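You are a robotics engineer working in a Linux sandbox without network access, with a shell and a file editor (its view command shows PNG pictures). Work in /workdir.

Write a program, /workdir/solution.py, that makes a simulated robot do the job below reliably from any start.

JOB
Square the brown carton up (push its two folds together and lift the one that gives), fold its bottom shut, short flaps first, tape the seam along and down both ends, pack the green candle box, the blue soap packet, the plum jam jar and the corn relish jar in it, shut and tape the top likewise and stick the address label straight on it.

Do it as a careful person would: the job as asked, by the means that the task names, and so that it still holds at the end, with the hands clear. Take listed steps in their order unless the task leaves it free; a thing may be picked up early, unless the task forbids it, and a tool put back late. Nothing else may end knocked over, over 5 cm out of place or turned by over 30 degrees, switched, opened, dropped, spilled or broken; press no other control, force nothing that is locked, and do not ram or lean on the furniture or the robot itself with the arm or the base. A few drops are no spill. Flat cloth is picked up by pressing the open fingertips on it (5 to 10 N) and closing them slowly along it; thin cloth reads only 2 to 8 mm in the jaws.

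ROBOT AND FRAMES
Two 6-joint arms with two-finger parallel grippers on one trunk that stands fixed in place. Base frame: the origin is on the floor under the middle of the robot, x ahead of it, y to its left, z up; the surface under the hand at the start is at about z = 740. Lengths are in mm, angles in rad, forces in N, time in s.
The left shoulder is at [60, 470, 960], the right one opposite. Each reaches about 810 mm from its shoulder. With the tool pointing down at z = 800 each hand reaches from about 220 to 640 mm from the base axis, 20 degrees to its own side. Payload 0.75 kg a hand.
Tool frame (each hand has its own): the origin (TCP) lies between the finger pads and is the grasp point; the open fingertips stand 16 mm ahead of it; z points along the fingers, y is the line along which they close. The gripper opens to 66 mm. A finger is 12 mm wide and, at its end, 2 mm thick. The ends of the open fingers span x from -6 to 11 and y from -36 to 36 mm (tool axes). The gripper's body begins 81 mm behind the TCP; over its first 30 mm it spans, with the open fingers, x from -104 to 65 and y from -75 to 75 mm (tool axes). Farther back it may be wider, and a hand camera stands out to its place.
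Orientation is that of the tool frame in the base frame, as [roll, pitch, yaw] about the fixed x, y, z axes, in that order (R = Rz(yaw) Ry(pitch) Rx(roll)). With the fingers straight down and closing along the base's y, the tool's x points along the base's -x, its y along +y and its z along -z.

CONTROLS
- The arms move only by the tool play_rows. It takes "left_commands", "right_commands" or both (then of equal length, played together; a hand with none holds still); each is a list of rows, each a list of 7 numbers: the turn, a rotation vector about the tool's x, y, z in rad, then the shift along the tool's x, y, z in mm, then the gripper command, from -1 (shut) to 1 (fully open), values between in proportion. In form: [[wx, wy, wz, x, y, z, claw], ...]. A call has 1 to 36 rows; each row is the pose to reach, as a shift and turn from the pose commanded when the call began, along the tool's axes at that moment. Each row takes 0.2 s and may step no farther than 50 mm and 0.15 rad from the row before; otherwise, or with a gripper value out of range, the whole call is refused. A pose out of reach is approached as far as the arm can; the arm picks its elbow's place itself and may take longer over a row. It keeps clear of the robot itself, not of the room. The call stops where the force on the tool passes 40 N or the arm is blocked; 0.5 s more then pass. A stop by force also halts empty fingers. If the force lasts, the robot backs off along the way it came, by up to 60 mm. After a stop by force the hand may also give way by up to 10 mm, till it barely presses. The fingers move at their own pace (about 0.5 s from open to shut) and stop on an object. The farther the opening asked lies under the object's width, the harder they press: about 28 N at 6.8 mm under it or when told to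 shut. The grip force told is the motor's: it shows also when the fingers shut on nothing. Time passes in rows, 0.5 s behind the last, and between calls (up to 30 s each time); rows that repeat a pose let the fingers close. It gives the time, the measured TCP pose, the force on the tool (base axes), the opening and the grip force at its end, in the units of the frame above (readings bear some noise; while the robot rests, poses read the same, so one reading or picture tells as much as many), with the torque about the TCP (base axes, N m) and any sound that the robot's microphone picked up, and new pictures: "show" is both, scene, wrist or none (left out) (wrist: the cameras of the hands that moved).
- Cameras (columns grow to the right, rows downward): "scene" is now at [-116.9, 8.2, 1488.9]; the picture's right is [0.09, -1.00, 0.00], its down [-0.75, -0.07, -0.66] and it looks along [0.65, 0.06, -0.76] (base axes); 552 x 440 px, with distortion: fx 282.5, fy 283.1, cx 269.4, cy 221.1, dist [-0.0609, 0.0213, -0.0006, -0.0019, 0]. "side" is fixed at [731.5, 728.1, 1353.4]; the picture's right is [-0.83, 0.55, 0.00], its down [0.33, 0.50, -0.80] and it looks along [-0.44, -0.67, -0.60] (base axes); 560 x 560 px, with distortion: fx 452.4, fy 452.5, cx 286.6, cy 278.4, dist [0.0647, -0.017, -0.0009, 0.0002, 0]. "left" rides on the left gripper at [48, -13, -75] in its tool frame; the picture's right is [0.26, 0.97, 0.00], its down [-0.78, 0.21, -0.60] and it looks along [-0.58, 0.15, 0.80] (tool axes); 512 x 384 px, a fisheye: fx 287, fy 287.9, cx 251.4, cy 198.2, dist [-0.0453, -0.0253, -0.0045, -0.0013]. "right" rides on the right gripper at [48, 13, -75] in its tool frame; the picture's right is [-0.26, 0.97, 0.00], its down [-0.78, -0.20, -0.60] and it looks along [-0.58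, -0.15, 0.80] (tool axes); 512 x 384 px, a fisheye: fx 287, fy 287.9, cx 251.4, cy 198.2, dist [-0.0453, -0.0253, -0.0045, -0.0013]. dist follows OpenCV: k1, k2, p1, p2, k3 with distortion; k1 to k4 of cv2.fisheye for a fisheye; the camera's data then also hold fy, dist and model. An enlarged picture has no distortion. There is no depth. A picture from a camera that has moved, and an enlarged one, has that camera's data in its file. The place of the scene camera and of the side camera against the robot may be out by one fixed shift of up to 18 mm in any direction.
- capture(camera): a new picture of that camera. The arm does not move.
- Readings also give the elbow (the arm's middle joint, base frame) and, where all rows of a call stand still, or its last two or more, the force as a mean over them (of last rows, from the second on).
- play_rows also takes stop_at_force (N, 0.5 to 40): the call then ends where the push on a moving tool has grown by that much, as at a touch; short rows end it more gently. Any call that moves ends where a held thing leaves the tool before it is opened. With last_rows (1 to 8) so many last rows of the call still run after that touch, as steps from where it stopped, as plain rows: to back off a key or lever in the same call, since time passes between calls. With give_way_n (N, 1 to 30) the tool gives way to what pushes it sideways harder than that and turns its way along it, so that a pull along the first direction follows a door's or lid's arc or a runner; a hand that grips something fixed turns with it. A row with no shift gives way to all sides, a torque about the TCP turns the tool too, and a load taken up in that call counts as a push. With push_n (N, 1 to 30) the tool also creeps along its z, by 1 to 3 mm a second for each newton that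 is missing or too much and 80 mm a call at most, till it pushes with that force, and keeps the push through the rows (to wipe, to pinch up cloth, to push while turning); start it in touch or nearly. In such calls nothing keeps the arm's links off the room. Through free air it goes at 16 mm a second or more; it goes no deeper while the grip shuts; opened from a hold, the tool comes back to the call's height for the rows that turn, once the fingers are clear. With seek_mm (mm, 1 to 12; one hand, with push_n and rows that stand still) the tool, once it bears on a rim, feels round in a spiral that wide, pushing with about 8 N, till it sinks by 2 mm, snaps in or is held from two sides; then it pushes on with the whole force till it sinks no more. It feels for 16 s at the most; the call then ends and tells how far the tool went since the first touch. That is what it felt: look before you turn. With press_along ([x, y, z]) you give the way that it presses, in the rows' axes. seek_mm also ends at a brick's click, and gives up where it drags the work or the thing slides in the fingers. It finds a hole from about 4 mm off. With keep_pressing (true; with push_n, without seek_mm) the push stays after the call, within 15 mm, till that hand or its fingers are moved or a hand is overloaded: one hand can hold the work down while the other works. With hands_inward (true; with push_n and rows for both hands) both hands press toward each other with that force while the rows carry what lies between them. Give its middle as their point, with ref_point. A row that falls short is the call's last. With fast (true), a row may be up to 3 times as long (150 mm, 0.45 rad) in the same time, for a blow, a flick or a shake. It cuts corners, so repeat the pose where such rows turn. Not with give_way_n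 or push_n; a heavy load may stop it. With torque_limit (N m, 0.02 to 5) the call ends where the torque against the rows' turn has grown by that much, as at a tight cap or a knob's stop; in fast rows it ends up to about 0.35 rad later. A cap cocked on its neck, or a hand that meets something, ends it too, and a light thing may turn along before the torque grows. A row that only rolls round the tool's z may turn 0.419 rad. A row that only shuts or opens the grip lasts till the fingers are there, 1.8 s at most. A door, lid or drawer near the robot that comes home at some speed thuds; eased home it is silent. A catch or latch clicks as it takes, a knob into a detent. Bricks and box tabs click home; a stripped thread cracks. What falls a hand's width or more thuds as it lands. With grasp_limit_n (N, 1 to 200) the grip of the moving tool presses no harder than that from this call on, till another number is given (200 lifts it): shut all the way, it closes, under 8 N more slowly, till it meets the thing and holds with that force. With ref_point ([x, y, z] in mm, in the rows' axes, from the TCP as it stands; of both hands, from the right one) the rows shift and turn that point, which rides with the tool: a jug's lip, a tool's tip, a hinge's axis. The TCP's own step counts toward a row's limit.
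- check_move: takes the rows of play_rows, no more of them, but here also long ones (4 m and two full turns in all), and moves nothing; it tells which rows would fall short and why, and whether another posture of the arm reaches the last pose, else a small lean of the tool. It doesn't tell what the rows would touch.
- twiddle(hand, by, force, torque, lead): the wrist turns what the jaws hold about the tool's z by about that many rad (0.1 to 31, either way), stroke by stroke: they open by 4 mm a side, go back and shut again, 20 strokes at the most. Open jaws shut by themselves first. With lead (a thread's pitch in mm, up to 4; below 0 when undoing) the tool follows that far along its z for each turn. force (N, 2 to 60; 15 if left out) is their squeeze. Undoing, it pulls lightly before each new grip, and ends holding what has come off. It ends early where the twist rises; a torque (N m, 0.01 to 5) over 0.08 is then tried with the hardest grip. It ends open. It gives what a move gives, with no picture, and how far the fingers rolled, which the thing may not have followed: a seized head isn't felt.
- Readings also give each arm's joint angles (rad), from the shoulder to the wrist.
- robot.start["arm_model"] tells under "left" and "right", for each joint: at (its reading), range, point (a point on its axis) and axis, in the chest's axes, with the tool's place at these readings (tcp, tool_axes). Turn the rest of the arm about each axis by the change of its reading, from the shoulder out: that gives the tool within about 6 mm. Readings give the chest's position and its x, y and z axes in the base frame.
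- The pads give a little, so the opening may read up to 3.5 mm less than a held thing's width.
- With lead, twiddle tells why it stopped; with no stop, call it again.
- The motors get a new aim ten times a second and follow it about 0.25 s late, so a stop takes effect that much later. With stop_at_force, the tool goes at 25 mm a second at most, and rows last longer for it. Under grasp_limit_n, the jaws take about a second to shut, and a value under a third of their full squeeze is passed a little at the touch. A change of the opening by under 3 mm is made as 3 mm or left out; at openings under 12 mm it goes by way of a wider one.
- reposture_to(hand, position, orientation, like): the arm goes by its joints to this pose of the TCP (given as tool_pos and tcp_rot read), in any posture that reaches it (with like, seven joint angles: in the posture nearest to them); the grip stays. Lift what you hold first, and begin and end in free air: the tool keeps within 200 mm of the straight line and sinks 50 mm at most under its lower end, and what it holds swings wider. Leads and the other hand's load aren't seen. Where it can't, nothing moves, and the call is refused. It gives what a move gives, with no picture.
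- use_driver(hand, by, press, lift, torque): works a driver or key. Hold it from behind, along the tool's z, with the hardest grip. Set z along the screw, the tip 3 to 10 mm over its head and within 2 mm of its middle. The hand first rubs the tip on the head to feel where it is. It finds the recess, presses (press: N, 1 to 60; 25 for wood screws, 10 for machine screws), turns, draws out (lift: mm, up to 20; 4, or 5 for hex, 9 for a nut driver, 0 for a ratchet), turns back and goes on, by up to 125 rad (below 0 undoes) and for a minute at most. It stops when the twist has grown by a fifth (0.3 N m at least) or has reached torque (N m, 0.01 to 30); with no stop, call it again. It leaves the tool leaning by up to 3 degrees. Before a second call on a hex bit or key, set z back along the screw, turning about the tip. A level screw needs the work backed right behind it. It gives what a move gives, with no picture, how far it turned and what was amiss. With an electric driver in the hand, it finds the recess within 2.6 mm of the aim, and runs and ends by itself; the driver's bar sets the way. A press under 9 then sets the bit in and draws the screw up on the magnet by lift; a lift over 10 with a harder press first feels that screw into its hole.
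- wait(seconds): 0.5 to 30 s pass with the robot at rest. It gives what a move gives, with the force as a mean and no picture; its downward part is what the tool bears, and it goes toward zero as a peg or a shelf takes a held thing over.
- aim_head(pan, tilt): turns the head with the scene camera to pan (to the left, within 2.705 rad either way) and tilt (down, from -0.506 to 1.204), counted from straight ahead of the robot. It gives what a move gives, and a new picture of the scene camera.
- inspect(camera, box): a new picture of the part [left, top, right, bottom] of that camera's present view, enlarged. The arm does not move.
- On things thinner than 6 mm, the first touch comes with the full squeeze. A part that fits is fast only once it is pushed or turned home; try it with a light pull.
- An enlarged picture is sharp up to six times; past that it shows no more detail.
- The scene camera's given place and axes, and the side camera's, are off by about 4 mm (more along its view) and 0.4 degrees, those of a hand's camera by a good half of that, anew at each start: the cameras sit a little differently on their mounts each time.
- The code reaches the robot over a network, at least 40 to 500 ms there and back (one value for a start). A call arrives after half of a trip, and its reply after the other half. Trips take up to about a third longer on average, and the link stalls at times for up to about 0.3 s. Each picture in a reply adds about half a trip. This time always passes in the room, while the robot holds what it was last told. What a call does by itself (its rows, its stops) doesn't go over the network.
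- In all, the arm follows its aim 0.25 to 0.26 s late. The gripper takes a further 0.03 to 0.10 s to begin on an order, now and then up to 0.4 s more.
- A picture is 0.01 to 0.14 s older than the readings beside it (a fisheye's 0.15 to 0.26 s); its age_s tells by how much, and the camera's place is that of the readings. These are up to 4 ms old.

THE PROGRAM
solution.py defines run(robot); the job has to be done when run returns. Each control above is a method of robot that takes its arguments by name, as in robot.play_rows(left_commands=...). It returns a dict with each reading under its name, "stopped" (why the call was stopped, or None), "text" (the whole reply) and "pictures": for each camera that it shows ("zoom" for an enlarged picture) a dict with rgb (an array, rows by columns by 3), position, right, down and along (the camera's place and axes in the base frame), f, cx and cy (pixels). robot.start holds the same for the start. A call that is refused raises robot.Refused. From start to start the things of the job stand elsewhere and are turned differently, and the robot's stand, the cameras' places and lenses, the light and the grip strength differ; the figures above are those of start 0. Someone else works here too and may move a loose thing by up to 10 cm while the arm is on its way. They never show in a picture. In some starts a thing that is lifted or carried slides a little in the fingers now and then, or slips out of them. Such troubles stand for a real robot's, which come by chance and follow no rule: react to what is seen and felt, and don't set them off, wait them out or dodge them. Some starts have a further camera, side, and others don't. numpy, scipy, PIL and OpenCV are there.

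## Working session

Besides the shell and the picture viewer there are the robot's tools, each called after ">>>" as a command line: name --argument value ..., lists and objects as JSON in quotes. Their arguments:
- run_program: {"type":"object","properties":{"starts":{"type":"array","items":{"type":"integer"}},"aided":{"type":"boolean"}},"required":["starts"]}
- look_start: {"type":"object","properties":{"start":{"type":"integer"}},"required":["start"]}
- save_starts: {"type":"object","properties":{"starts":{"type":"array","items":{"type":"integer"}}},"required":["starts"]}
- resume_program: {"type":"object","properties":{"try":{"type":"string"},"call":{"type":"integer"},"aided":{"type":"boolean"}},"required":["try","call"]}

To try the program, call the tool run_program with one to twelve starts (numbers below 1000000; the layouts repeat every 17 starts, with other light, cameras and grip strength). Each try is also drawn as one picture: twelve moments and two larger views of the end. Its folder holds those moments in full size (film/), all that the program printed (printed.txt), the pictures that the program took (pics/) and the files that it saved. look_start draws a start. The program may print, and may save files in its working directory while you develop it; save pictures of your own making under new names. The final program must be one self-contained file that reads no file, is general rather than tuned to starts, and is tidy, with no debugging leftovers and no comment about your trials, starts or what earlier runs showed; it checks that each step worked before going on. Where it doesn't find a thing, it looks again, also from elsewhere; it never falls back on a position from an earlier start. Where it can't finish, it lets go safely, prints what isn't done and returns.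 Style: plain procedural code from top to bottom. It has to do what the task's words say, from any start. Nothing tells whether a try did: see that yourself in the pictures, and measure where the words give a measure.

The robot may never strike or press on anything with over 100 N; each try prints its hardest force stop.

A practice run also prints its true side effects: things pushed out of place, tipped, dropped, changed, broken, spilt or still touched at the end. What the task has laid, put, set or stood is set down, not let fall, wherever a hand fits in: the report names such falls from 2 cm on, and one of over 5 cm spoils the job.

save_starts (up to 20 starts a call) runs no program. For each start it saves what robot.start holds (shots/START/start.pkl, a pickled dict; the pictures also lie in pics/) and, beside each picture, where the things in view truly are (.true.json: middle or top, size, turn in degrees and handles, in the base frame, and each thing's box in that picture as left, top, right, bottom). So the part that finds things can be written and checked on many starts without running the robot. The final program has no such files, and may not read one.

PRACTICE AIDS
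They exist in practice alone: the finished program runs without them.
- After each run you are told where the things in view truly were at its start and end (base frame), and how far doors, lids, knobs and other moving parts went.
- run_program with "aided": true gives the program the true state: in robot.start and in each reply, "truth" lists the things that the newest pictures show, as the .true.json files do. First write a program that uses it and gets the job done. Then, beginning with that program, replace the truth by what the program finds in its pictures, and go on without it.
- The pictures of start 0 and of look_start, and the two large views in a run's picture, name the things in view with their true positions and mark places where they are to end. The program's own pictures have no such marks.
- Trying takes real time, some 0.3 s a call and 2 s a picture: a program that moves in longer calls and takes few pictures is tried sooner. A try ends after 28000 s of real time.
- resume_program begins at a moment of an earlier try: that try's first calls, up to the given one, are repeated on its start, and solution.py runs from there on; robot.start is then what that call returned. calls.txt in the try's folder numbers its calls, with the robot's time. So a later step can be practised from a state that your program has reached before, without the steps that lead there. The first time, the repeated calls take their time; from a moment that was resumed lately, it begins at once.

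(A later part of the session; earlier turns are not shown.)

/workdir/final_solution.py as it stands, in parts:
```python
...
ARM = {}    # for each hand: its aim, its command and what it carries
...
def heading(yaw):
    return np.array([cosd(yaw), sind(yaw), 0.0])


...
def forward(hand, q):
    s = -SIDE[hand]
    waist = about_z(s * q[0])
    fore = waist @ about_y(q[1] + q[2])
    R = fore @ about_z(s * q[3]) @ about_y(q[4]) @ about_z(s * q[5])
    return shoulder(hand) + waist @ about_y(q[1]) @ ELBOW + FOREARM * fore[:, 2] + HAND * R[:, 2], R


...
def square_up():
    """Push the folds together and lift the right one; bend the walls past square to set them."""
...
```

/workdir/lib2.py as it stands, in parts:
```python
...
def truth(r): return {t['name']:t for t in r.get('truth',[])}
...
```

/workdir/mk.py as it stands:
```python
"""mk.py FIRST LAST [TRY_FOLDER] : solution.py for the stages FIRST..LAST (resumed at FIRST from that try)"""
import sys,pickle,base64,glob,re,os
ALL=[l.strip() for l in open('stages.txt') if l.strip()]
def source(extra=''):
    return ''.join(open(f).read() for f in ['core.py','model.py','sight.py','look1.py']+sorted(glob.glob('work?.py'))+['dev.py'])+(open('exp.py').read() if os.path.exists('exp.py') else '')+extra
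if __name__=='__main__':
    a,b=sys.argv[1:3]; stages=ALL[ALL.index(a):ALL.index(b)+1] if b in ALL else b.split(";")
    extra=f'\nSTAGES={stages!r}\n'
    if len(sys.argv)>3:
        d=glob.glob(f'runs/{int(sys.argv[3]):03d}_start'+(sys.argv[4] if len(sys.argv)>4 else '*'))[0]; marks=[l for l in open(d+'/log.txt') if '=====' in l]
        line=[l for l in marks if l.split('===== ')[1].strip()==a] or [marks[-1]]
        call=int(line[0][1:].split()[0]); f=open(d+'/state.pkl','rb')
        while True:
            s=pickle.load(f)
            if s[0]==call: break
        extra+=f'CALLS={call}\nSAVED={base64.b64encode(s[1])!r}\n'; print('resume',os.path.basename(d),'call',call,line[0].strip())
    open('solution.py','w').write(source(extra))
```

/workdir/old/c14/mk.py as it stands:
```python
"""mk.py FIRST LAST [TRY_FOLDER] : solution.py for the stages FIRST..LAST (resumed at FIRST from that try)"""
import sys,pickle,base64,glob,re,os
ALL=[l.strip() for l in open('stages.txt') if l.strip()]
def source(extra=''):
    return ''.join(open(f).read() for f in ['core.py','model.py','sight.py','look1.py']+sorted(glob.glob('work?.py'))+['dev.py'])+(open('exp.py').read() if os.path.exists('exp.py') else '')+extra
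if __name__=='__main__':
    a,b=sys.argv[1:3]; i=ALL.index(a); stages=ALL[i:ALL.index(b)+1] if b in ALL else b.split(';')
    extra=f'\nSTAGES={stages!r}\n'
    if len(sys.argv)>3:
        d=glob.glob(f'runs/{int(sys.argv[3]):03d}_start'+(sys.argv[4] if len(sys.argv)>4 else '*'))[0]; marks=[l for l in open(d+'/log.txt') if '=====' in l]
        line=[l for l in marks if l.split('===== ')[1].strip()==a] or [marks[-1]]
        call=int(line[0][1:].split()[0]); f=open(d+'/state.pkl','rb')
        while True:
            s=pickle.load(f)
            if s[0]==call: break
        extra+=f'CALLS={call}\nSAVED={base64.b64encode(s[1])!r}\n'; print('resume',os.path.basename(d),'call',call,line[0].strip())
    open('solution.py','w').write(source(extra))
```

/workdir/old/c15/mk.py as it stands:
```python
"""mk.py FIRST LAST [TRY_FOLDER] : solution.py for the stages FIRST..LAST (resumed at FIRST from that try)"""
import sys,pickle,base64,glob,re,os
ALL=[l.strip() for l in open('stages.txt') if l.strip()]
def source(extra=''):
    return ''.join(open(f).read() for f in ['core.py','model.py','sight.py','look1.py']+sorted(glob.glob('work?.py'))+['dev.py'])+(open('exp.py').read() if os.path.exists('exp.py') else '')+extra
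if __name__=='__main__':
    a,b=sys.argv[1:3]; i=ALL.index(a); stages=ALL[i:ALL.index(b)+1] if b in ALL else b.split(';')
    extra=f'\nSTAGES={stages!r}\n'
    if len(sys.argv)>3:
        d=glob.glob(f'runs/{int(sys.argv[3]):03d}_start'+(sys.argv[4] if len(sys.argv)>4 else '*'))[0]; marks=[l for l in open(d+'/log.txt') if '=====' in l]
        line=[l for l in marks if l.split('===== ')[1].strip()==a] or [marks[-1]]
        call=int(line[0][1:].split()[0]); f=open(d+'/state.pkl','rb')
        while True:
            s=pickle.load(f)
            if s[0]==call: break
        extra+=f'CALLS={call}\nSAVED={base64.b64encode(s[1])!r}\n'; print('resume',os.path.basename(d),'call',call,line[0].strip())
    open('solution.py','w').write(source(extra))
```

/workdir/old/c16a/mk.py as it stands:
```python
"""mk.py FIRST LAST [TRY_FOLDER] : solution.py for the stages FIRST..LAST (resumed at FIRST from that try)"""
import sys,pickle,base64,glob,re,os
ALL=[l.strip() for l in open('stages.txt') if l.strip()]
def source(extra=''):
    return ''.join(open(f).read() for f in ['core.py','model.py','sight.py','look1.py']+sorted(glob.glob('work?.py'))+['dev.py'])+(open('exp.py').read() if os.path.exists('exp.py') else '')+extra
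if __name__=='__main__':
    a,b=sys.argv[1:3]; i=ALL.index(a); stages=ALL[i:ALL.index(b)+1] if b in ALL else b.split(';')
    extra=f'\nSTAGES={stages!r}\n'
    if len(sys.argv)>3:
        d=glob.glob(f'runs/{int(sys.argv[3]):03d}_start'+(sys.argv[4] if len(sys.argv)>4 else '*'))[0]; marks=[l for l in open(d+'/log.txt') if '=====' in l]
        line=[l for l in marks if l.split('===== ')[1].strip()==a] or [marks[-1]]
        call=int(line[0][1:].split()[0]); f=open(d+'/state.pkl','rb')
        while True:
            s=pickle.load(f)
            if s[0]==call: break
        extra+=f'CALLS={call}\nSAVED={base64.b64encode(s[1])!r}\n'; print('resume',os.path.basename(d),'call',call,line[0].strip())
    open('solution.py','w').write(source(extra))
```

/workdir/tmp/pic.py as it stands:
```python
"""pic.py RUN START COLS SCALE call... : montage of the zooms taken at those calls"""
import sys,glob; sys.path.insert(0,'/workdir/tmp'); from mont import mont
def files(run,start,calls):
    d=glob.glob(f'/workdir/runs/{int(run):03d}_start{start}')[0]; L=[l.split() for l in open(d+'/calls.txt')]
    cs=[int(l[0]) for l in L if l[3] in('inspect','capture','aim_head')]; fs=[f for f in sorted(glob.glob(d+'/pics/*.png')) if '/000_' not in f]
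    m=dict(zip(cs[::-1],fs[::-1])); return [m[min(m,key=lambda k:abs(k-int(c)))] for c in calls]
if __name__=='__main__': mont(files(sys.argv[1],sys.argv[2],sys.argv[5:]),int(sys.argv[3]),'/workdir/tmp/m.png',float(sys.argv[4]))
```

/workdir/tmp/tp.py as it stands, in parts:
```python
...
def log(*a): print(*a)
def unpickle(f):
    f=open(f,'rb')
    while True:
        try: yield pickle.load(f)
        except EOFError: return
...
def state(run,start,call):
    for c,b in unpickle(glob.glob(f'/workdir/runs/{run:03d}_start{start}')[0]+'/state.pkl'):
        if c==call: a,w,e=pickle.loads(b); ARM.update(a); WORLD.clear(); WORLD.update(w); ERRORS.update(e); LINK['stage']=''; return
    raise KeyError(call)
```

View /workdir/tmp/m.png

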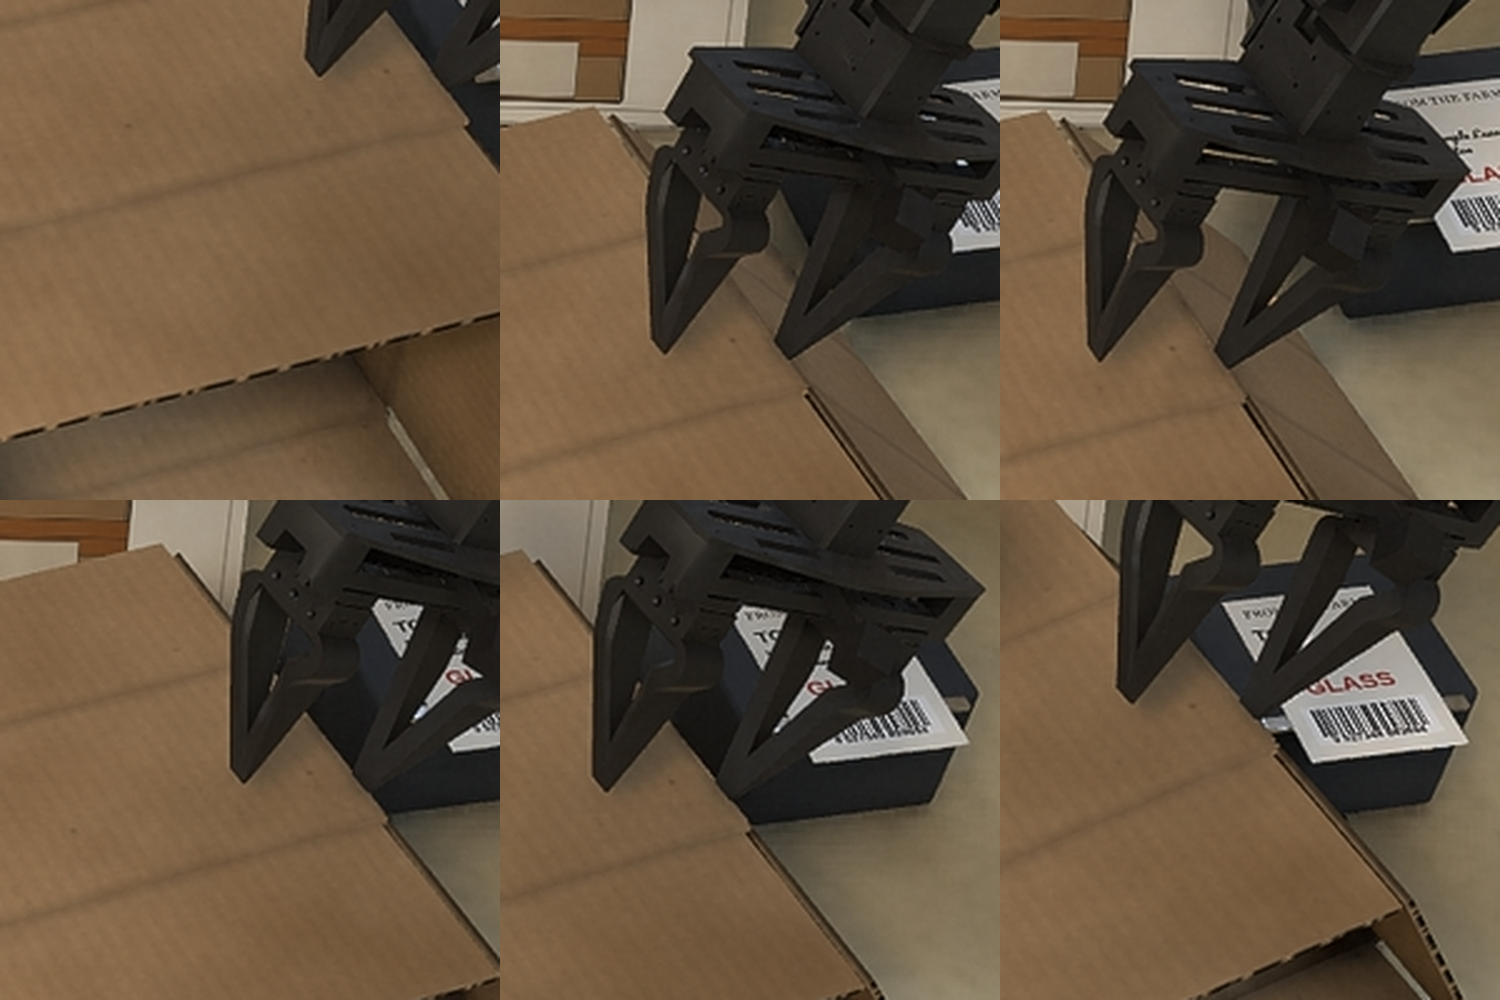

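```bash
cd /workdir && export OMP_NUM_THREADS=1 && cat > tmp/so.py <<'EOF'
exec(open('/workdir/tmp/tp.py').read())
for run,start in [(112,127),(107,205),(112,126),(112,122),(112,120),(112,129),(107,212),(107,211),(109,216)]:
    d=f'runs/{run}_start{start}'; L=open(d+'/log.txt').read().split('\n')
    i=[k for k,l in enumerate(L) if ' caged ' in l][0]; c1=int(L[i][1:].split()[0]); c0=int(L[i-1][1:].split()[0])
    cs=int([l for l in L if 'square_up()' in l][0][1:].split()[0]); state(run,start,cs)
    tr=[t for t in unpickle(d+'/truth.pkl') if t[0]==c1+1][0]; T={t['name']:t for t in tr[2]}
    u=-heading(T['brown carton']['yaw']); top=np.array(T['brown carton back wall']['centre']); edge=top-120*u+1.75*Z
    print(run,start,'wall',180-T['brown carton back wall']['now'],L[i-1].split(' r: ')[1])
    for c,F in unpickle(d+'/forces.pkl'):
        if c0<=c<=c1:
            q=np.delete(np.array(F['right'][1]),2)+ARM['right']['offset']; p,R=forward('right',q); s=np.sign(R[:,1]@u); w=28 if np.degrees(np.arcsin(R[:,2]@u))<17 else 34
            tips=[p+R@[2,k*s*w,16]-edge for k in (1,-1)]
            ql=np.delete(np.array(F['left'][1]),2)+ARM['left']['offset']; pl=forward('left',ql)[0]
            print('   ',c,'lean %.1f'%np.degrees(np.arcsin(R[:,2]@u)),'inner',np.round([tips[0]@u,tips[0][2]]),'outer',np.round([tips[1]@u,tips[1][2]]),'F',np.round([np.array(F['right'][4])@u,F['right'][4][2]]),'L',round((pl-edge)@u))
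EOF
python3 tmp/so.py
```

```text
112 127 wall 93.9 e=[-0.7  1.   7.5] F=[-0. -1. -1.] gap=54/1N
    93 lean 12.0 inner [47.  9.] outer [-7. -3.] F [-1. -1.] L 253
    94 lean 0.3 inner [43.  0.] outer [-13.  -0.] F [-3.  5.] L 250
    95 lean -0.2 inner [44.  0.] outer [-12.   1.] F [-3.  9.] L 250
    96 lean 25.4 inner [64. 26.] outer [ 3. -3.] F [-3. 23.] L 251
    97 lean 25.4 inner [64. 26.] outer [ 3. -3.] F [-4. 15.] L 251
107 205 wall 99.7 e=[1.9 1.3 8.4] F=[3. 4. 3.] gap=55/0N
    89 lean 12.9 inner [34. 13.] outer [-20.   0.] F [4. 3.] L 239
    90 lean 0.8 inner [34.  5.] outer [-22.   5.] F [-5.  7.] L 237
    91 lean 27.8 inner [56. 31.] outer [-4. -1.] F [-10.  26.] L 243
    92 lean 28.0 inner [58. 31.] outer [-2. -1.] F [-12.  19.] L 244
    93 lean 27.8 inner [59. 30.] outer [-1. -2.] F [-10.  17.] L 244
    94 lean 27.9 inner [59. 30.] outer [-1. -2.] F [-9. 14.] L 244
112 126 wall 95.3 e=[0.4 2.9 7.3] F=[4. 2. 3.] gap=54/0N
    83 lean 13.1 inner [41. 12.] outer [-14.  -1.] F [3. 3.] L 244
    84 lean 1.1 inner [38.  3.] outer [-18.   2.] F [-4.  8.] L 242
    85 lean 25.6 inner [52.  2.] outer [ -9. -28.] F [-11.  11.] L 246
    86 lean 25.4 inner [53.  1.] outer [ -9. -28.] F [-9. 14.] L 246
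112 122 wall 94.2 e=[ 3.9 -3.2  7.8] F=[4. 0. 3.] gap=54/1N
    119 lean 12.3 inner [39. 10.] outer [-15.  -2.] F [1. 3.] L 251
    120 lean 0.5 inner [39.  2.] outer [-17.   2.] F [-4.  6.] L 249
    121 lean 0.3 inner [39.  2.] outer [-17.   2.] F [-2.  8.] L 249
    122 lean 25.4 inner [57.  2.] outer [ -4. -27.] F [-9. 13.] L 251
112 120 wall 95.4 e=[0.  2.9 8.9] F=[3. 3. 3.] gap=54/0N
    186 lean 13.2 inner [43.  9.] outer [-11.  -4.] F [3. 3.] L 246
    187 lean 1.1 inner [41.  1.] outer [-15.  -0.] F [-6.  7.] L 246
    188 lean 25.7 inner [58.  1.] outer [ -3. -29.] F [-11.  11.] L 249
    189 lean 25.6 inner [58.  0.] outer [ -3. -29.] F [-8. 15.] L 249
112 129 wall 95.3 e=[-0.2 -1.   8.6] F=[3. 1. 2.] gap=54/1N
    136 lean 12.5 inner [35.  8.] outer [-19.  -4.] F [1. 2.] L 244
    137 lean 0.8 inner [34.  0.] outer [-22.  -0.] F [-4.  7.] L 241
    138 lean 25.4 inner [50. -0.] outer [-11. -30.] F [-14.  12.] L 243
107 212 wall 93.6 e=[-0.7  4.1  7. ] F=[-3. -3. -1.] gap=54/1N
    94 lean 12.4 inner [50. 11.] outer [-5. -1.] F [-2. -1.] L 255
    95 lean 0.6 inner [44.  2.] outer [-11.   2.] F [-2.  6.] L 253
    96 lean 0.3 inner [44.  3.] outer [-12.   3.] F [-3.  9.] L 253
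    97 lean 25.1 inner [60.  2.] outer [ -1. -27.] F [-3.  6.] L 253
    98 lean 25.1 inner [60.  2.] outer [ -1. -27.] F [-4. 12.] L 253
107 211 wall 54.5 e=[2.1 0.5 9.5] F=[3. 2. 2.] gap=54/1N
    81 lean 12.7 inner [151.  41.] outer [97. 29.] F [3. 2.] L 356
    82 lean 0.7 inner [151.  34.] outer [95. 33.] F [-4.  7.] L 356
    83 lean 25.1 inner [168.  30.] outer [106.   1.] F [-7. 10.] L 354
    84 lean 25.1 inner [169.  31.] outer [107.   2.] F [-9. 13.] L 354
109 216 wall 35.80000000000001 e=[ 1.5 -0.1  7.6] F=[5. 3. 3.] gap=54/1N
    84 lean 12.6 inner [198.  80.] outer [144.  68.] F [3. 3.] L 405
    85 lean 0.7 inner [197.  73.] outer [141.  72.] F [-6.  6.] L 405
    86 lean 0.3 inner [197.  73.] outer [141.  73.] F [-6.  8.] L 405
    87 lean 24.1 inner [213.  57.] outer [151.  30.] F [-5. -0.] L 402
    88 lean 22.9 inner [211.  46.] outer [149.  19.] F [2. 2.] L 402
    89 lean 21.2 inner [207.  31.] outer [144.   6.] F [1. 3.] L 402
    90 lean 20.6 inner [205.  26.] outer [141.   2.] F [0. 2.] L 402
    91 lean 20.6 inner [205.  26.] outer [141.   2.] F [1. 3.] L 402
    92 lean 20.6 inner [205.  26.] outer [141.   2.] F [2. 3.] L 402
    93 lean 20.6 inner [205.  26.] outer [141.   2.] F [1. 3.] L 402
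```

```bash
cd /workdir && wc -l core.py model.py sight.py look1.py work*.py dev.py && cat work1.py
```

```text
   563 core.py
    58 model.py
   253 sight.py
   263 look1.py
   460 work1.py
   317 work2.py
   264 work3.py
   128 work4.py
   126 work5.py
   120 dev.py
  2552 total


# ------------------------------------------------- squaring and standing up

STATION_YAW = 35.0


def left_fold(wall, share):
    """Where the left fold is; once the carton is half open, it comes that share of the way to the right one."""
    box = WORLD['box']
    come = share * SHORT * np.diff(np.interp([box['wall'], wall], [48, 88], [0, 1]))[0]
    return box['middle'] + ((LONG + SHORT * cosd(box['wall'])) / 2 - come) * box['u']


def left_fold_keys(walls, share, swing, tilt, offset):
    """The edge of the shut left fingertips is at the left fold, which stays on the table."""
    u, n = box_axes()
    keys = []
    for wall in walls:
        point = left_fold(wall, share) + u + offset * n + np.interp(wall, [40, 52, 88], [5, 8.5, 11]) * Z
        R = turn(u, -tilt) @ turn(Z, swing) @ leaning(-u, max(19, wall - 56))
        keys.append((point - R @ [11, 0, 16], R, 0))
    return keys


def right_fold_keys(walls, share, offset, flip):
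    """The outer right fingertip sits in the groove of the right fold and leads it along its arc.

    From square on, the inner fingertip presses on top and the outer one lies behind the wall.
    """
    u, n = box_axes()

    def key(wall, radius, inward, up, lean, opening, finger):
        along = inward - LONG - 1 - radius * cosd(wall)
        point = left_fold(wall, share) + along * u + offset * n + (4.5 + radius * sind(wall) + up) * Z
        return tips_at(point, axes(u * sind(lean) - Z * cosd(lean), flip * u), opening, finger * flip)

    keys = []
    for wall in walls:
        if wall <= 88:
            keys.append(key(wall, SHORT - np.interp(wall, [30, 80], [0, 6]), 0, 0,
                            np.interp(wall, [20, 60], [15, 12]), 54, -1))
        elif wall <= 91:
            keys.append(key(88, SHORT, 55, -3, 25 * (wall == 91), 54 if wall == 89 else OPEN, 1))
        else:
            keys.append(key(wall, SHORT, 55 - 28 * np.tan(np.radians(wall - 90)), -3, 25, OPEN, 1))
    return keys


def fold_path(hand, walls, way):
    """From above the table beside the fold, then along its arc."""
    keys = (left_fold_keys if hand == 'left' else right_fold_keys)(np.maximum(walls, WORLD['box']['wall']), *way)
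    out = 12 * SIDE[hand] * box_axes()[0]
    return [shifted(keys[0], out + 50 * Z), shifted(keys[0], out + 8 * Z), *keys,
            shifted(keys[-1], out + 10 * Z), shifted(keys[-1], 2 * out + 45 * Z)]


def fold_ways():
    """How each hand is best turned to its fold, and how the two share the way."""
    def best(hand, ways, walls):
        return ways[choose(hand, [fold_path(hand, walls, way) for way in ways])[0]]

    walls = [2, 8, 30, 60, 88, 91, 128]
    offset = best('right', [(0.4, offset, flip) for offset in (0, 20, -20, 35) for flip in (1, -1)], walls)[1]
    left = best('left', [(share, swing, tilt, across) for swing in (0, -20, 20) for tilt in (0, 20, 35)
                         for share in (0.8, 0.4, 0) for across in (0, 35, -25) if abs(across - offset) < 50],
                [2, 30, 55, 70, 88])
    return {'left': left, 'right': best('right', [(left[0], offset, flip) for flip in (1, -1)], walls)}


def press_folds(force):
    for hand in HANDS:
        ARM[hand]['force'] = -force * SIDE[hand] * WORLD['box']['u']


def span():
    return np.linalg.norm(pose('left')[0] - pose('right')[0])


def leave_folds():
    u = WORLD['box']['u']
    ease(*HANDS)
    play({h: [shifted(aim(h), 14 * SIDE[h] * u + up * Z) for up in (4, 50)] for h in HANDS}, step=12)
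    look_at_carton()


def free_carton():
    """Two fingertips slide the flat carton out from under the robot's stand and away from the feeder."""
    def options():
        keys = [tips_at(WORLD['box']['middle'] - a * u + 10 * Z, leaning(heading(yaw), 0, flip), 50)
                for a in (70, 110, 30) for yaw in (50, 90, 10) for flip in (-1, 1)]
        return [[shifted(k, 50 * Z), shifted(k, 9 * Z), k, shifted(k, way), shifted(k, way + 50 * Z)] for k in keys]

    for _ in range(4):
        u, n = box_axes()
        ahead = 205 - WORLD['box']['middle'][0] + (LONG + SHORT) / 2 * abs(u[0]) + (HIGH / 2 + FLAP) * abs(n[0])
        low = [shifted(key, -10 * Z) for key in fold_path('right', [2, 8, 30], fold_ways()['right'])]
        aside = 18 - room_along('right', low, 'feeder')
        if max(ahead, aside) < 10:
            return
        way = (ahead > 0) * (ahead + 10) * X + (aside > 0) * (aside + 20) * u
        log('   option: drag', way)
        keys = approach({'right': options}, look_at_carton)['right']
        move('right', keys[1], step=20)
        feel({'right': -Z}, 30)
        bear('right', 11)
        nudge('right', way, step=7)
        note('dragged')
        ease('right')
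        move('right', keys[-1])
        set_box(middle=WORLD['box']['middle'] + way)
        look_at_carton()


def lift_fold(ways, walls, height):
    """The left fingertips stand on the table; the right one pushes the carton against them and lifts.

    If the carton opens, this returns each hand's keys for the angles in walls, put right by what was felt.
    """
    keys = approach({h: lambda h=h: [fold_path(h, walls[h], ways[h])] for h in HANDS}, look_at_carton)
    u = WORLD['box']['u']
    play({h: k[1:2] for h, k in keys.items()}, step=20)
    if not feel({h: -Z for h in HANDS}, 39):
        raise Trouble('the hands do not feel the table')
    level = pose('right')[0][2] + height
    log('touch', *[(pose(h)[0] - keys[h][2][0])[2].round(1) for h in HANDS])
    if (pose('right')[0] - keys['right'][2][0])[2] > -1:
        WORLD['blocks']['feeder'][1][:] += 10
        raise Trouble('the right hand has met something above the table')
    for along in (0, 7, 7):
        nudge('right', along * u + np.clip(level - pose('right')[0][2], -2, 2 if along else height) * Z, step=5)
    if not feel({'right': u}, 36):
        return None
    for force in (10, 20):
        press_folds(force)
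        play({h: [aim(h)] for h in HANDS})
    note(f"squeezed at {pose('right')[0][2] - level + height:.1f}")
    keys = {h: [shifted(key, aim(h)[0] - k[2][0]) for key in k[2:]] for h, k in keys.items()}
    before = span()
    move('right', *keys['right'][1:3], step=8)
    press_folds(13)
    play({'left': [aim('left')], 'right': keys['right'][3:7]}, step=12)
    note(f'lifted {span() - before:.1f}'); peek()
    if -26 < span() - before < -6 and lag('left', Z) > -5 and (push('right', u) > 4 or DRY):
        return keys
    ease(*HANDS)
    play({'left': [aim('left')], 'right': keys['right'][5::-1]}, step=12)
    return None


def catch_fold(ways, walls):
    """Take both folds of a carton that has sunk back half way."""
    keys = approach({h: lambda h=h: [fold_path(h, walls[h], ways[h])] for h in HANDS}, look_at_carton)
    play({h: k[1:2] for h, k in keys.items()}, step=20)
    feel({'left': -Z}, 39)
    keys['left'] = [shifted(key, (pose('left')[0] - keys['left'][2][0] + 4) * Z) for key in keys['left']]
    play({h: k[2:3] for h, k in keys.items()}, step=6)
    press_folds(8)
    play({h: k[2:9] for h, k in keys.items()}, step=12)
    return {h: k[2:] for h, k in keys.items()}


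def square_up():
    """Push the folds together and lift the right one; bend the walls past square to set them."""
    rise = [2, *range(8, 89, 4)]
    walls = {'left': rise, 'right': [*rise, 89, 90, 90, 91, *range(92, 129, 4), *range(124, 99, -4)]}
    for height in (9, 10.5, 7.5, 12, 6, 9):
        ways = fold_ways()
        keys = lift_fold(ways, walls, height) if WORLD['box']['wall'] < 8 else catch_fold(ways, walls)
        if keys:
            break
        leave_folds()
    else:
        raise Trouble('no fold gives')
    square, u = len(rise), WORLD['box']['u']
    for force, first, last in ((10, 7, 12), (6, 12, 17), (3, 17, square)):
        press_folds(force)
        play({h: k[first:last] for h, k in keys.items()}, step=14)
        note('arc')
    ease('right')
    move('right', keys['right'][square], step=8, bend=4)
    bear('right', 9)
    move('right', *keys['right'][square + 1:square + 6], step=8, bend=4)
    bear('right', 14)
    note('caged'); peek()
    if lag('right', -Z) < -15:
        raise Trouble('the carton has sunk back')
    if lag('right', -Z) > 22:  # the outer fingertip has stayed on top
        keys['right'] = [shifted(key, 24 * Z) for key in keys['right']]
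        ARM['right']['force'] = -10 * Z
        nudge('right', 24 * Z, step=6)
        bear('right', 14)
    set_box(middle=left_fold(88, ways['left'][0]) - (LONG / 2 - 12 + SHORT / 2 * cosd(112)) * u, wall=112)
    ease('left')
    move('left', *keys['left'][-2:])
    park('left')
    for first in (square + 6, square + 10):
        move('right', *keys['right'][first:first + 4], step=12)
        bear('right', 12)
        note('bent'); peek()
    move('right', *keys['right'][square + 14:-2], step=12)
    look_at_carton(walls=(0, -20, 20, -45, -70))
    if WORLD['box']['wall'] < 80:
        raise Trouble('the carton did not open')


def upper_wall():
    """The middle of the lying carton's upper wall."""
    box = WORLD['box']
    return (box['middle'] - SHORT / 2 * cosd(box['wall']) * box['u']
            + (SHORT * sind(box['wall']) + 1.5 * CARD) * Z)


def carrying_keys(slant, offset, delay, flip):
    """Pinch the upper bottom flap, then carry the carton, bottom up, to the station."""
    u, n = box_axes()
    start, goal = upper_wall(), WORLD['station']

    def key(wall, M, bent, opening):
        flap, normal = M @ [0, cosd(bent), sind(bent)], M @ [0, -sind(bent), cosd(bent)]
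        point = wall + M @ [offset, HIGH / 2, 0] + (FLAP - 17) * flap
        return point, axes(M[:, 0] * sind(slant) - flap * cosd(slant), flip * normal), opening

    lying = np.c_[u, n, Z]
    pinch = key(start, lying, 22, OPEN)
    keys = [shifted(pinch, -55 * pinch[1][:, 2] - 20 * Z), shifted(pinch, -10 * Z), shifted(pinch, 0, 0)]
    for t, height in ((0, 125), (0.05, 175), (0.15, 190), (0.3, 200), (0.5, 200), (0.75, 190), (1, 170), (1, 132)):
        M = turn(Z, (STATION_YAW - yaw_of(u)) * t**delay) @ turn(u, 90 * t) @ lying
        middle = (start + (goal - start) * t) * [1, 1, 0] + (TABLE + height) * Z
        keys.append(key(middle + M @ [-20 * t, 0, SHORT / 2], M, np.interp(t, [0.5, 1], [22, 3]), 0))
    return keys + [shifted(keys[-1], 0, OPEN), shifted(keys[-1], -55 * keys[-1][1][:, 2], OPEN)]


def stand_up():
    """The left hand keeps the carton open while the right one takes it and stands it up."""
    def holding(along):
        keys = [tips_at(upper_wall() + along * WORLD['box']['u'], slanting(azimuth, lean, flip), 0)
                for azimuth in (180, 210, 240) for lean in (25, 40) for flip in (1, -1)]
        return [[shifted(k, 45 * Z), shifted(k, -3 * Z), shifted(k, 60 * Z)] for k in keys]

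    over_base = np.clip(100 + SHORT * cosd(WORLD['box']['wall']), 0, 55)  # pressed beyond its base, it may tip
    along = next((a for a in np.arange(over_base, 100, 15) if rate('left', holding(a))[0] > 20), 100)
    held = approach({'left': lambda: holding(along)}, look_at_carton, ('carton',))['left']
    ARM['left']['force'] = -5 * Z
    move('left', held[1], step=12)
    note('left holds')
    ease('right')
    nudge('right', 45 * Z - 15 * WORLD['box']['u'], step=12)
    look_at_carton(walls=(0, -25, -60))
    if WORLD['box']['wall'] > 125:
        nudge('left', SHORT * (sind(122) - sind(WORLD['box']['wall'])) * Z, step=6)
        look_at_carton(walls=(0, -25, -60))
    if WORLD['box']['wall'] < 75:
        raise Trouble('the carton fell shut again')
    turned = max(0, yaw_of(WORLD['box']['u']) - 97)
    ways = [(slant - turned, offset, delay, flip) for slant in (35, 45, 25) for offset in (0, -35)
            for delay in (1, 0.5, 2) for flip in (1, -1)]
    keys = approach({'right': lambda: [carrying_keys(*way) for way in ways]}, look_at_carton)['right']
    move('right', keys[1], step=15)
    move('right', keys[2], keys[2], keys[2], step=5)
    note('pinched')
    if not 1 < gap('right') < 7:
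        raise Trouble('the flap is not between the fingers')
    ease('left')
    move('left', held[2], step=20)
    park('left')
    WORLD['doubts'].append({'state': 'standing', 'middle': WORLD['station'], 'u': heading(STATION_YAW), 'wall': 82})
    move('right', *keys[3:-3], step=22)
    if gap('right') < 1:
        raise Trouble('the carton slipped out of the fingers')
    move('right', keys[-3], step=8); peek(); note('down')
    jaws('right', OPEN)
    move('right', keys[-1], step=15)
    set_box(**WORLD['doubts'][-1])
    look_at_carton(walls=(0, -15, 12))


def open_carton():
    if WORLD['box']['state'] == 'lying':
        WORLD['doubts'] = [{'state': 'lying', 'u': WORLD['box']['u'], 'wall': wall} for wall in (2.2, 25, 45, 85, 115)]
        clear_goods()
        if WORLD['box']['wall'] < 8:
            free_carton()
            clear_goods()
        if WORLD['box']['wall'] < 84:
            square_up()
        stand_up()


# --------------------------------------------------------- folding the flaps

def front_wall():
    """The middle of the front wall's upper crease, also while the carton is askew."""
    wall = WORLD['box']['wall']
    return at((SHORT / 2 + 2) * cosd(wall), (SHORT / 2 + 2) * sind(wall), 0)


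def draw_into_place(middle, yaw):
    """Pinch the front flap from above and draw the carton there."""
    def keys(tilt, lean, flip):
        def key(crease, u, opening, tilt):
            R = turn(u, -tilt) @ axes(-Z * cosd(lean) - u * sind(lean), flip * np.cross(Z, u))
            return tips_at(crease + 40 * u + tilt / 2 * np.cross(Z, u) + 61 * Z, R, opening)

        place = middle + (SHORT / 2 + 2) * heading(yaw + 90) + (at(0, 0, -1)[2] - TABLE) * Z
        pinch = key(front_wall(), WORLD['box']['u'], OPEN, tilt)
        return [shifted(pinch, 50 * Z), pinch, shifted(pinch, 0, 0), key(place, heading(yaw), 0, 0)]

    way = approach({'left': lambda: [keys(tilt, lean, flip) for tilt in (0, 15) for lean in (0, 10, 20)
                                     for flip in (1, -1)]}, look_at_carton)['left']
    move('left', way[1], step=15)
    jaws('left', 0)
    if not 1 < gap('left') < 7:
        raise Trouble('the front flap is not between the fingers')
    move('left', way[3], step=12)
    set_box(middle=middle - SHORT / 2 * cosd(WORLD['box']['wall']) * heading(yaw), u=heading(yaw))


def release_flap():
    jaws('left', OPEN)
    nudge('left', 60 * Z)


def taping_place():
    """Where the left arm can bear the gun at both ends of the carton, and the gun's handle passes the leaflet."""
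    for yaw in range(34 if WORLD['box']['state'] == 'standing' else 41, 48):
        middle = WORLD['station'] + np.interp(WORLD['station'][0], [365, 392], [2.8, 1.2]) * (yaw - 34) * Y
        handle = middle + np.outer([330, 380, 435], heading(yaw)) + (at(0, 0, -10)[2] - TABLE) * Z
        if distance_to_block(handle, WORLD['blocks']['leaflet']).min() > 42:
            break
    log('   option: yaw', yaw)
    return middle, yaw + 2


def turn_for_taping():
    middle, yaw = taping_place()
    for slack in (13, 18, 24):
        lack = yaw - yaw_of(WORLD['box']['u'])
        if abs(lack) < 3.2 and np.linalg.norm(WORLD['box']['middle'] - middle) < slack:
            return
        draw_into_place(middle, yaw + np.clip(lack / 2, -1.5, 2))
        release_flap()
        look_at_carton()


def squaring_keys(lean):
    """Push the near flap beside the pinched wall: the carton comes square and the flap folds in."""
    u, n = box_axes()

    def key(wall, inward, height, opening, across):
        back = -u * cosd(wall) - n * sind(wall)
        out = np.cross(back, Z)
        point = front_wall() - (LONG / 2 + 2) * u + across * back + (2 - inward) * out + (height - 2) * Z
        return tips_at(point, leaning(-out, lean, -1), opening)

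    wall = min(WORLD['box']['wall'], 90)
    steps = ((0, 66, 3, 60, 53), (15, 66, 5, 60, 53), (30, 64, 6, 54, 56), (45, 60, 6, 44, 61),
             (60, 56, 5, 28, 68), (75, 52, 4, 16, 78), (90, 48, 2, 0, 80), (105, 46, 0, 0, 80))
    return [key(wall - 8, -25, 64, 60, 53), key(wall, 0, 64, 60, 53)] + [
        key(90, r * sind(fold) + more, r * cosd(fold), opening, across)
        for fold, r, more, opening, across in steps]


def creasing_keys(end, first, last, roll, flip):
    """Astride an end wall, one finger folds the short flap in and squeezes it against the wall.

    Bent that far, the flap springs back only to level.
    """
    u, n = box_axes()
    R = axes(-(Z * cosd(roll) + n * sind(roll)) * cosd(24) - end * u * sind(24), flip * end * u)
    steps = ((0, 66, 66), (25, 62, 66), (45, 56, 66), (70, 50, 66), (90, 48, 66), (110, 48, 66),
             (125, 47, 58), (140, 44, 44), (155, 40, 26), (165, 38, 15), (170, 38, 8))
    keys = [tips_at(on_short_flap(end, 0, r, fold), R, opening, -flip)
            for fold, r, opening in steps if first <= fold <= last]
    way_out = [k for k in keys[:0:-1]] + [shifted(keys[1], 55 * Z - 15 * end * u)]
    return [shifted(keys[0], 20 * end * u + 8 * Z)] + keys + way_out


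def crease(hand, end, first, last=170):
    keys = approach({hand: lambda: [creasing_keys(end, first, last, roll, flip)
                                    for roll in (0, 10, 20, 30, -10) for flip in (1, -1)]},
                    look_at_carton)[hand]
    half = len(keys) // 2 + 1
    move(hand, *keys[1:half], step=6)
    note('creased')
    move(hand, *keys[half:], step=10)


def fold_bottom_short_flaps():
    draw_into_place(WORLD['station'], STATION_YAW)
    for _ in range(3):
        look_at_carton(walls=(0, -15, 15))
        keys = approach({'right': lambda: [squaring_keys(lean) for lean in (55, 50)]}, look_at_carton)['right']
        move('right', *keys[1:], step=6)
        note('squared')
        set_box(middle=WORLD['station'], wall=88, folds=[0, 0, 0, 95])
        look_at_carton()
        if abs(WORLD['box']['wall'] - 90) < 7:
            break
        move('right', *keys[::-1], step=12)
        set_box(folds=[0, 0, 0, 15])
    else:
        raise Trouble('the carton does not come square')
    R = aim('right')[1]
    move('right', tips_at(on_short_flap(-1, 0, 48, 80), R, 0), tips_at(on_short_flap(-1, 0, 52, 50), R, 10),
         tips_at(at(-128, 0, 48), R, 40), tips_at(at(-140, 0, 10), R, 56), tips_at(at(-136, 0, -22), R, 56),
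         tips_at(at(-127, 0, -22), R, 56), step=14)
    release_flap()
    set_box(folds=[0, 0, 0, 50])
    crease('left', 1, 0)
    set_box(folds=[0, 92, 0, 50])
    withdraw('right', 30)
    crease('right', -1, 25)
    set_box(folds=[0, 92, 0, 92])
    look_at_carton()


def long_flap_keys(side, a, first, R):
    keys = [tips_at(on_long_flap(side, a, 60, fold), R, 0) for fold in range(first, 91, 15)]
    return [shifted(keys[0], (25 - first) * side * box_axes()[1]), *keys, shifted(keys[-1], -5 * Z)]


def front_flap_options(first):
    return [long_flap_keys(1, 88, first, slanting(azimuth, lean, flip))
            for azimuth in (-90, -110) for lean in (40, 46) for flip in (1, -1)]


def back_flap_keys(first):
    """The shut fingers fold the back flap; in five more keys one of them reaches over the seam."""
    R = slanting(40, 43, 1)
    point, raised = on_long_flap(-1, 80, 60, 90) - 6 * Z, turn(turn(Z, 40) @ box_axes()[0], 12) @ R
    return [*long_flap_keys(-1, 80, first, R), *[tips_at(point, raised, w, 1) for w in (0, 22, 44, OPEN)],
            tips_at(point - 4 * Z, R, OPEN, 1)]


def hold_seam(keys):
    """The right hand takes over both long flaps, which frees the left one."""
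    set_box(folds=[88, 92, 88, 92])
    WORLD['doubts'] = [{'folds': [50, 92, back, 92]} for back in (50, -40)]
    note('folded'); peek()
    move('right', *keys, step=7, bend=4)
    bear('right', 9)
    note('holding')
    n = box_axes()[1]
    move('left', shifted(aim('left'), 20 * n + 40 * Z), shifted(aim('left'), 100 * n + 100 * Z))
    if likeliest(look_at_carton(), [{}, *WORLD['doubts']]) or lag('right', -Z) > 32:
        raise Trouble('the long flaps are not held shut')


def hold_taped_seam():
    keys = approach({'right': lambda: [[shifted(back_flap_keys(0)[-1], up * Z) for up in (60, 0)]]}, look_at_carton)
    move('right', keys['right'][1], step=10)
    bear('right', 9)


def fold_long_flaps():
    first = -45 if min(WORLD['box']['folds']) < 0 else 0
    keys = approach({'left': lambda: front_flap_options(first), 'right': lambda: [back_flap_keys(first)]}, look_at_carton)
    play({'left': keys['left'][1:], 'right': keys['right'][1:-5]}, step=7)
    hold_seam(keys['right'][-5:])
```

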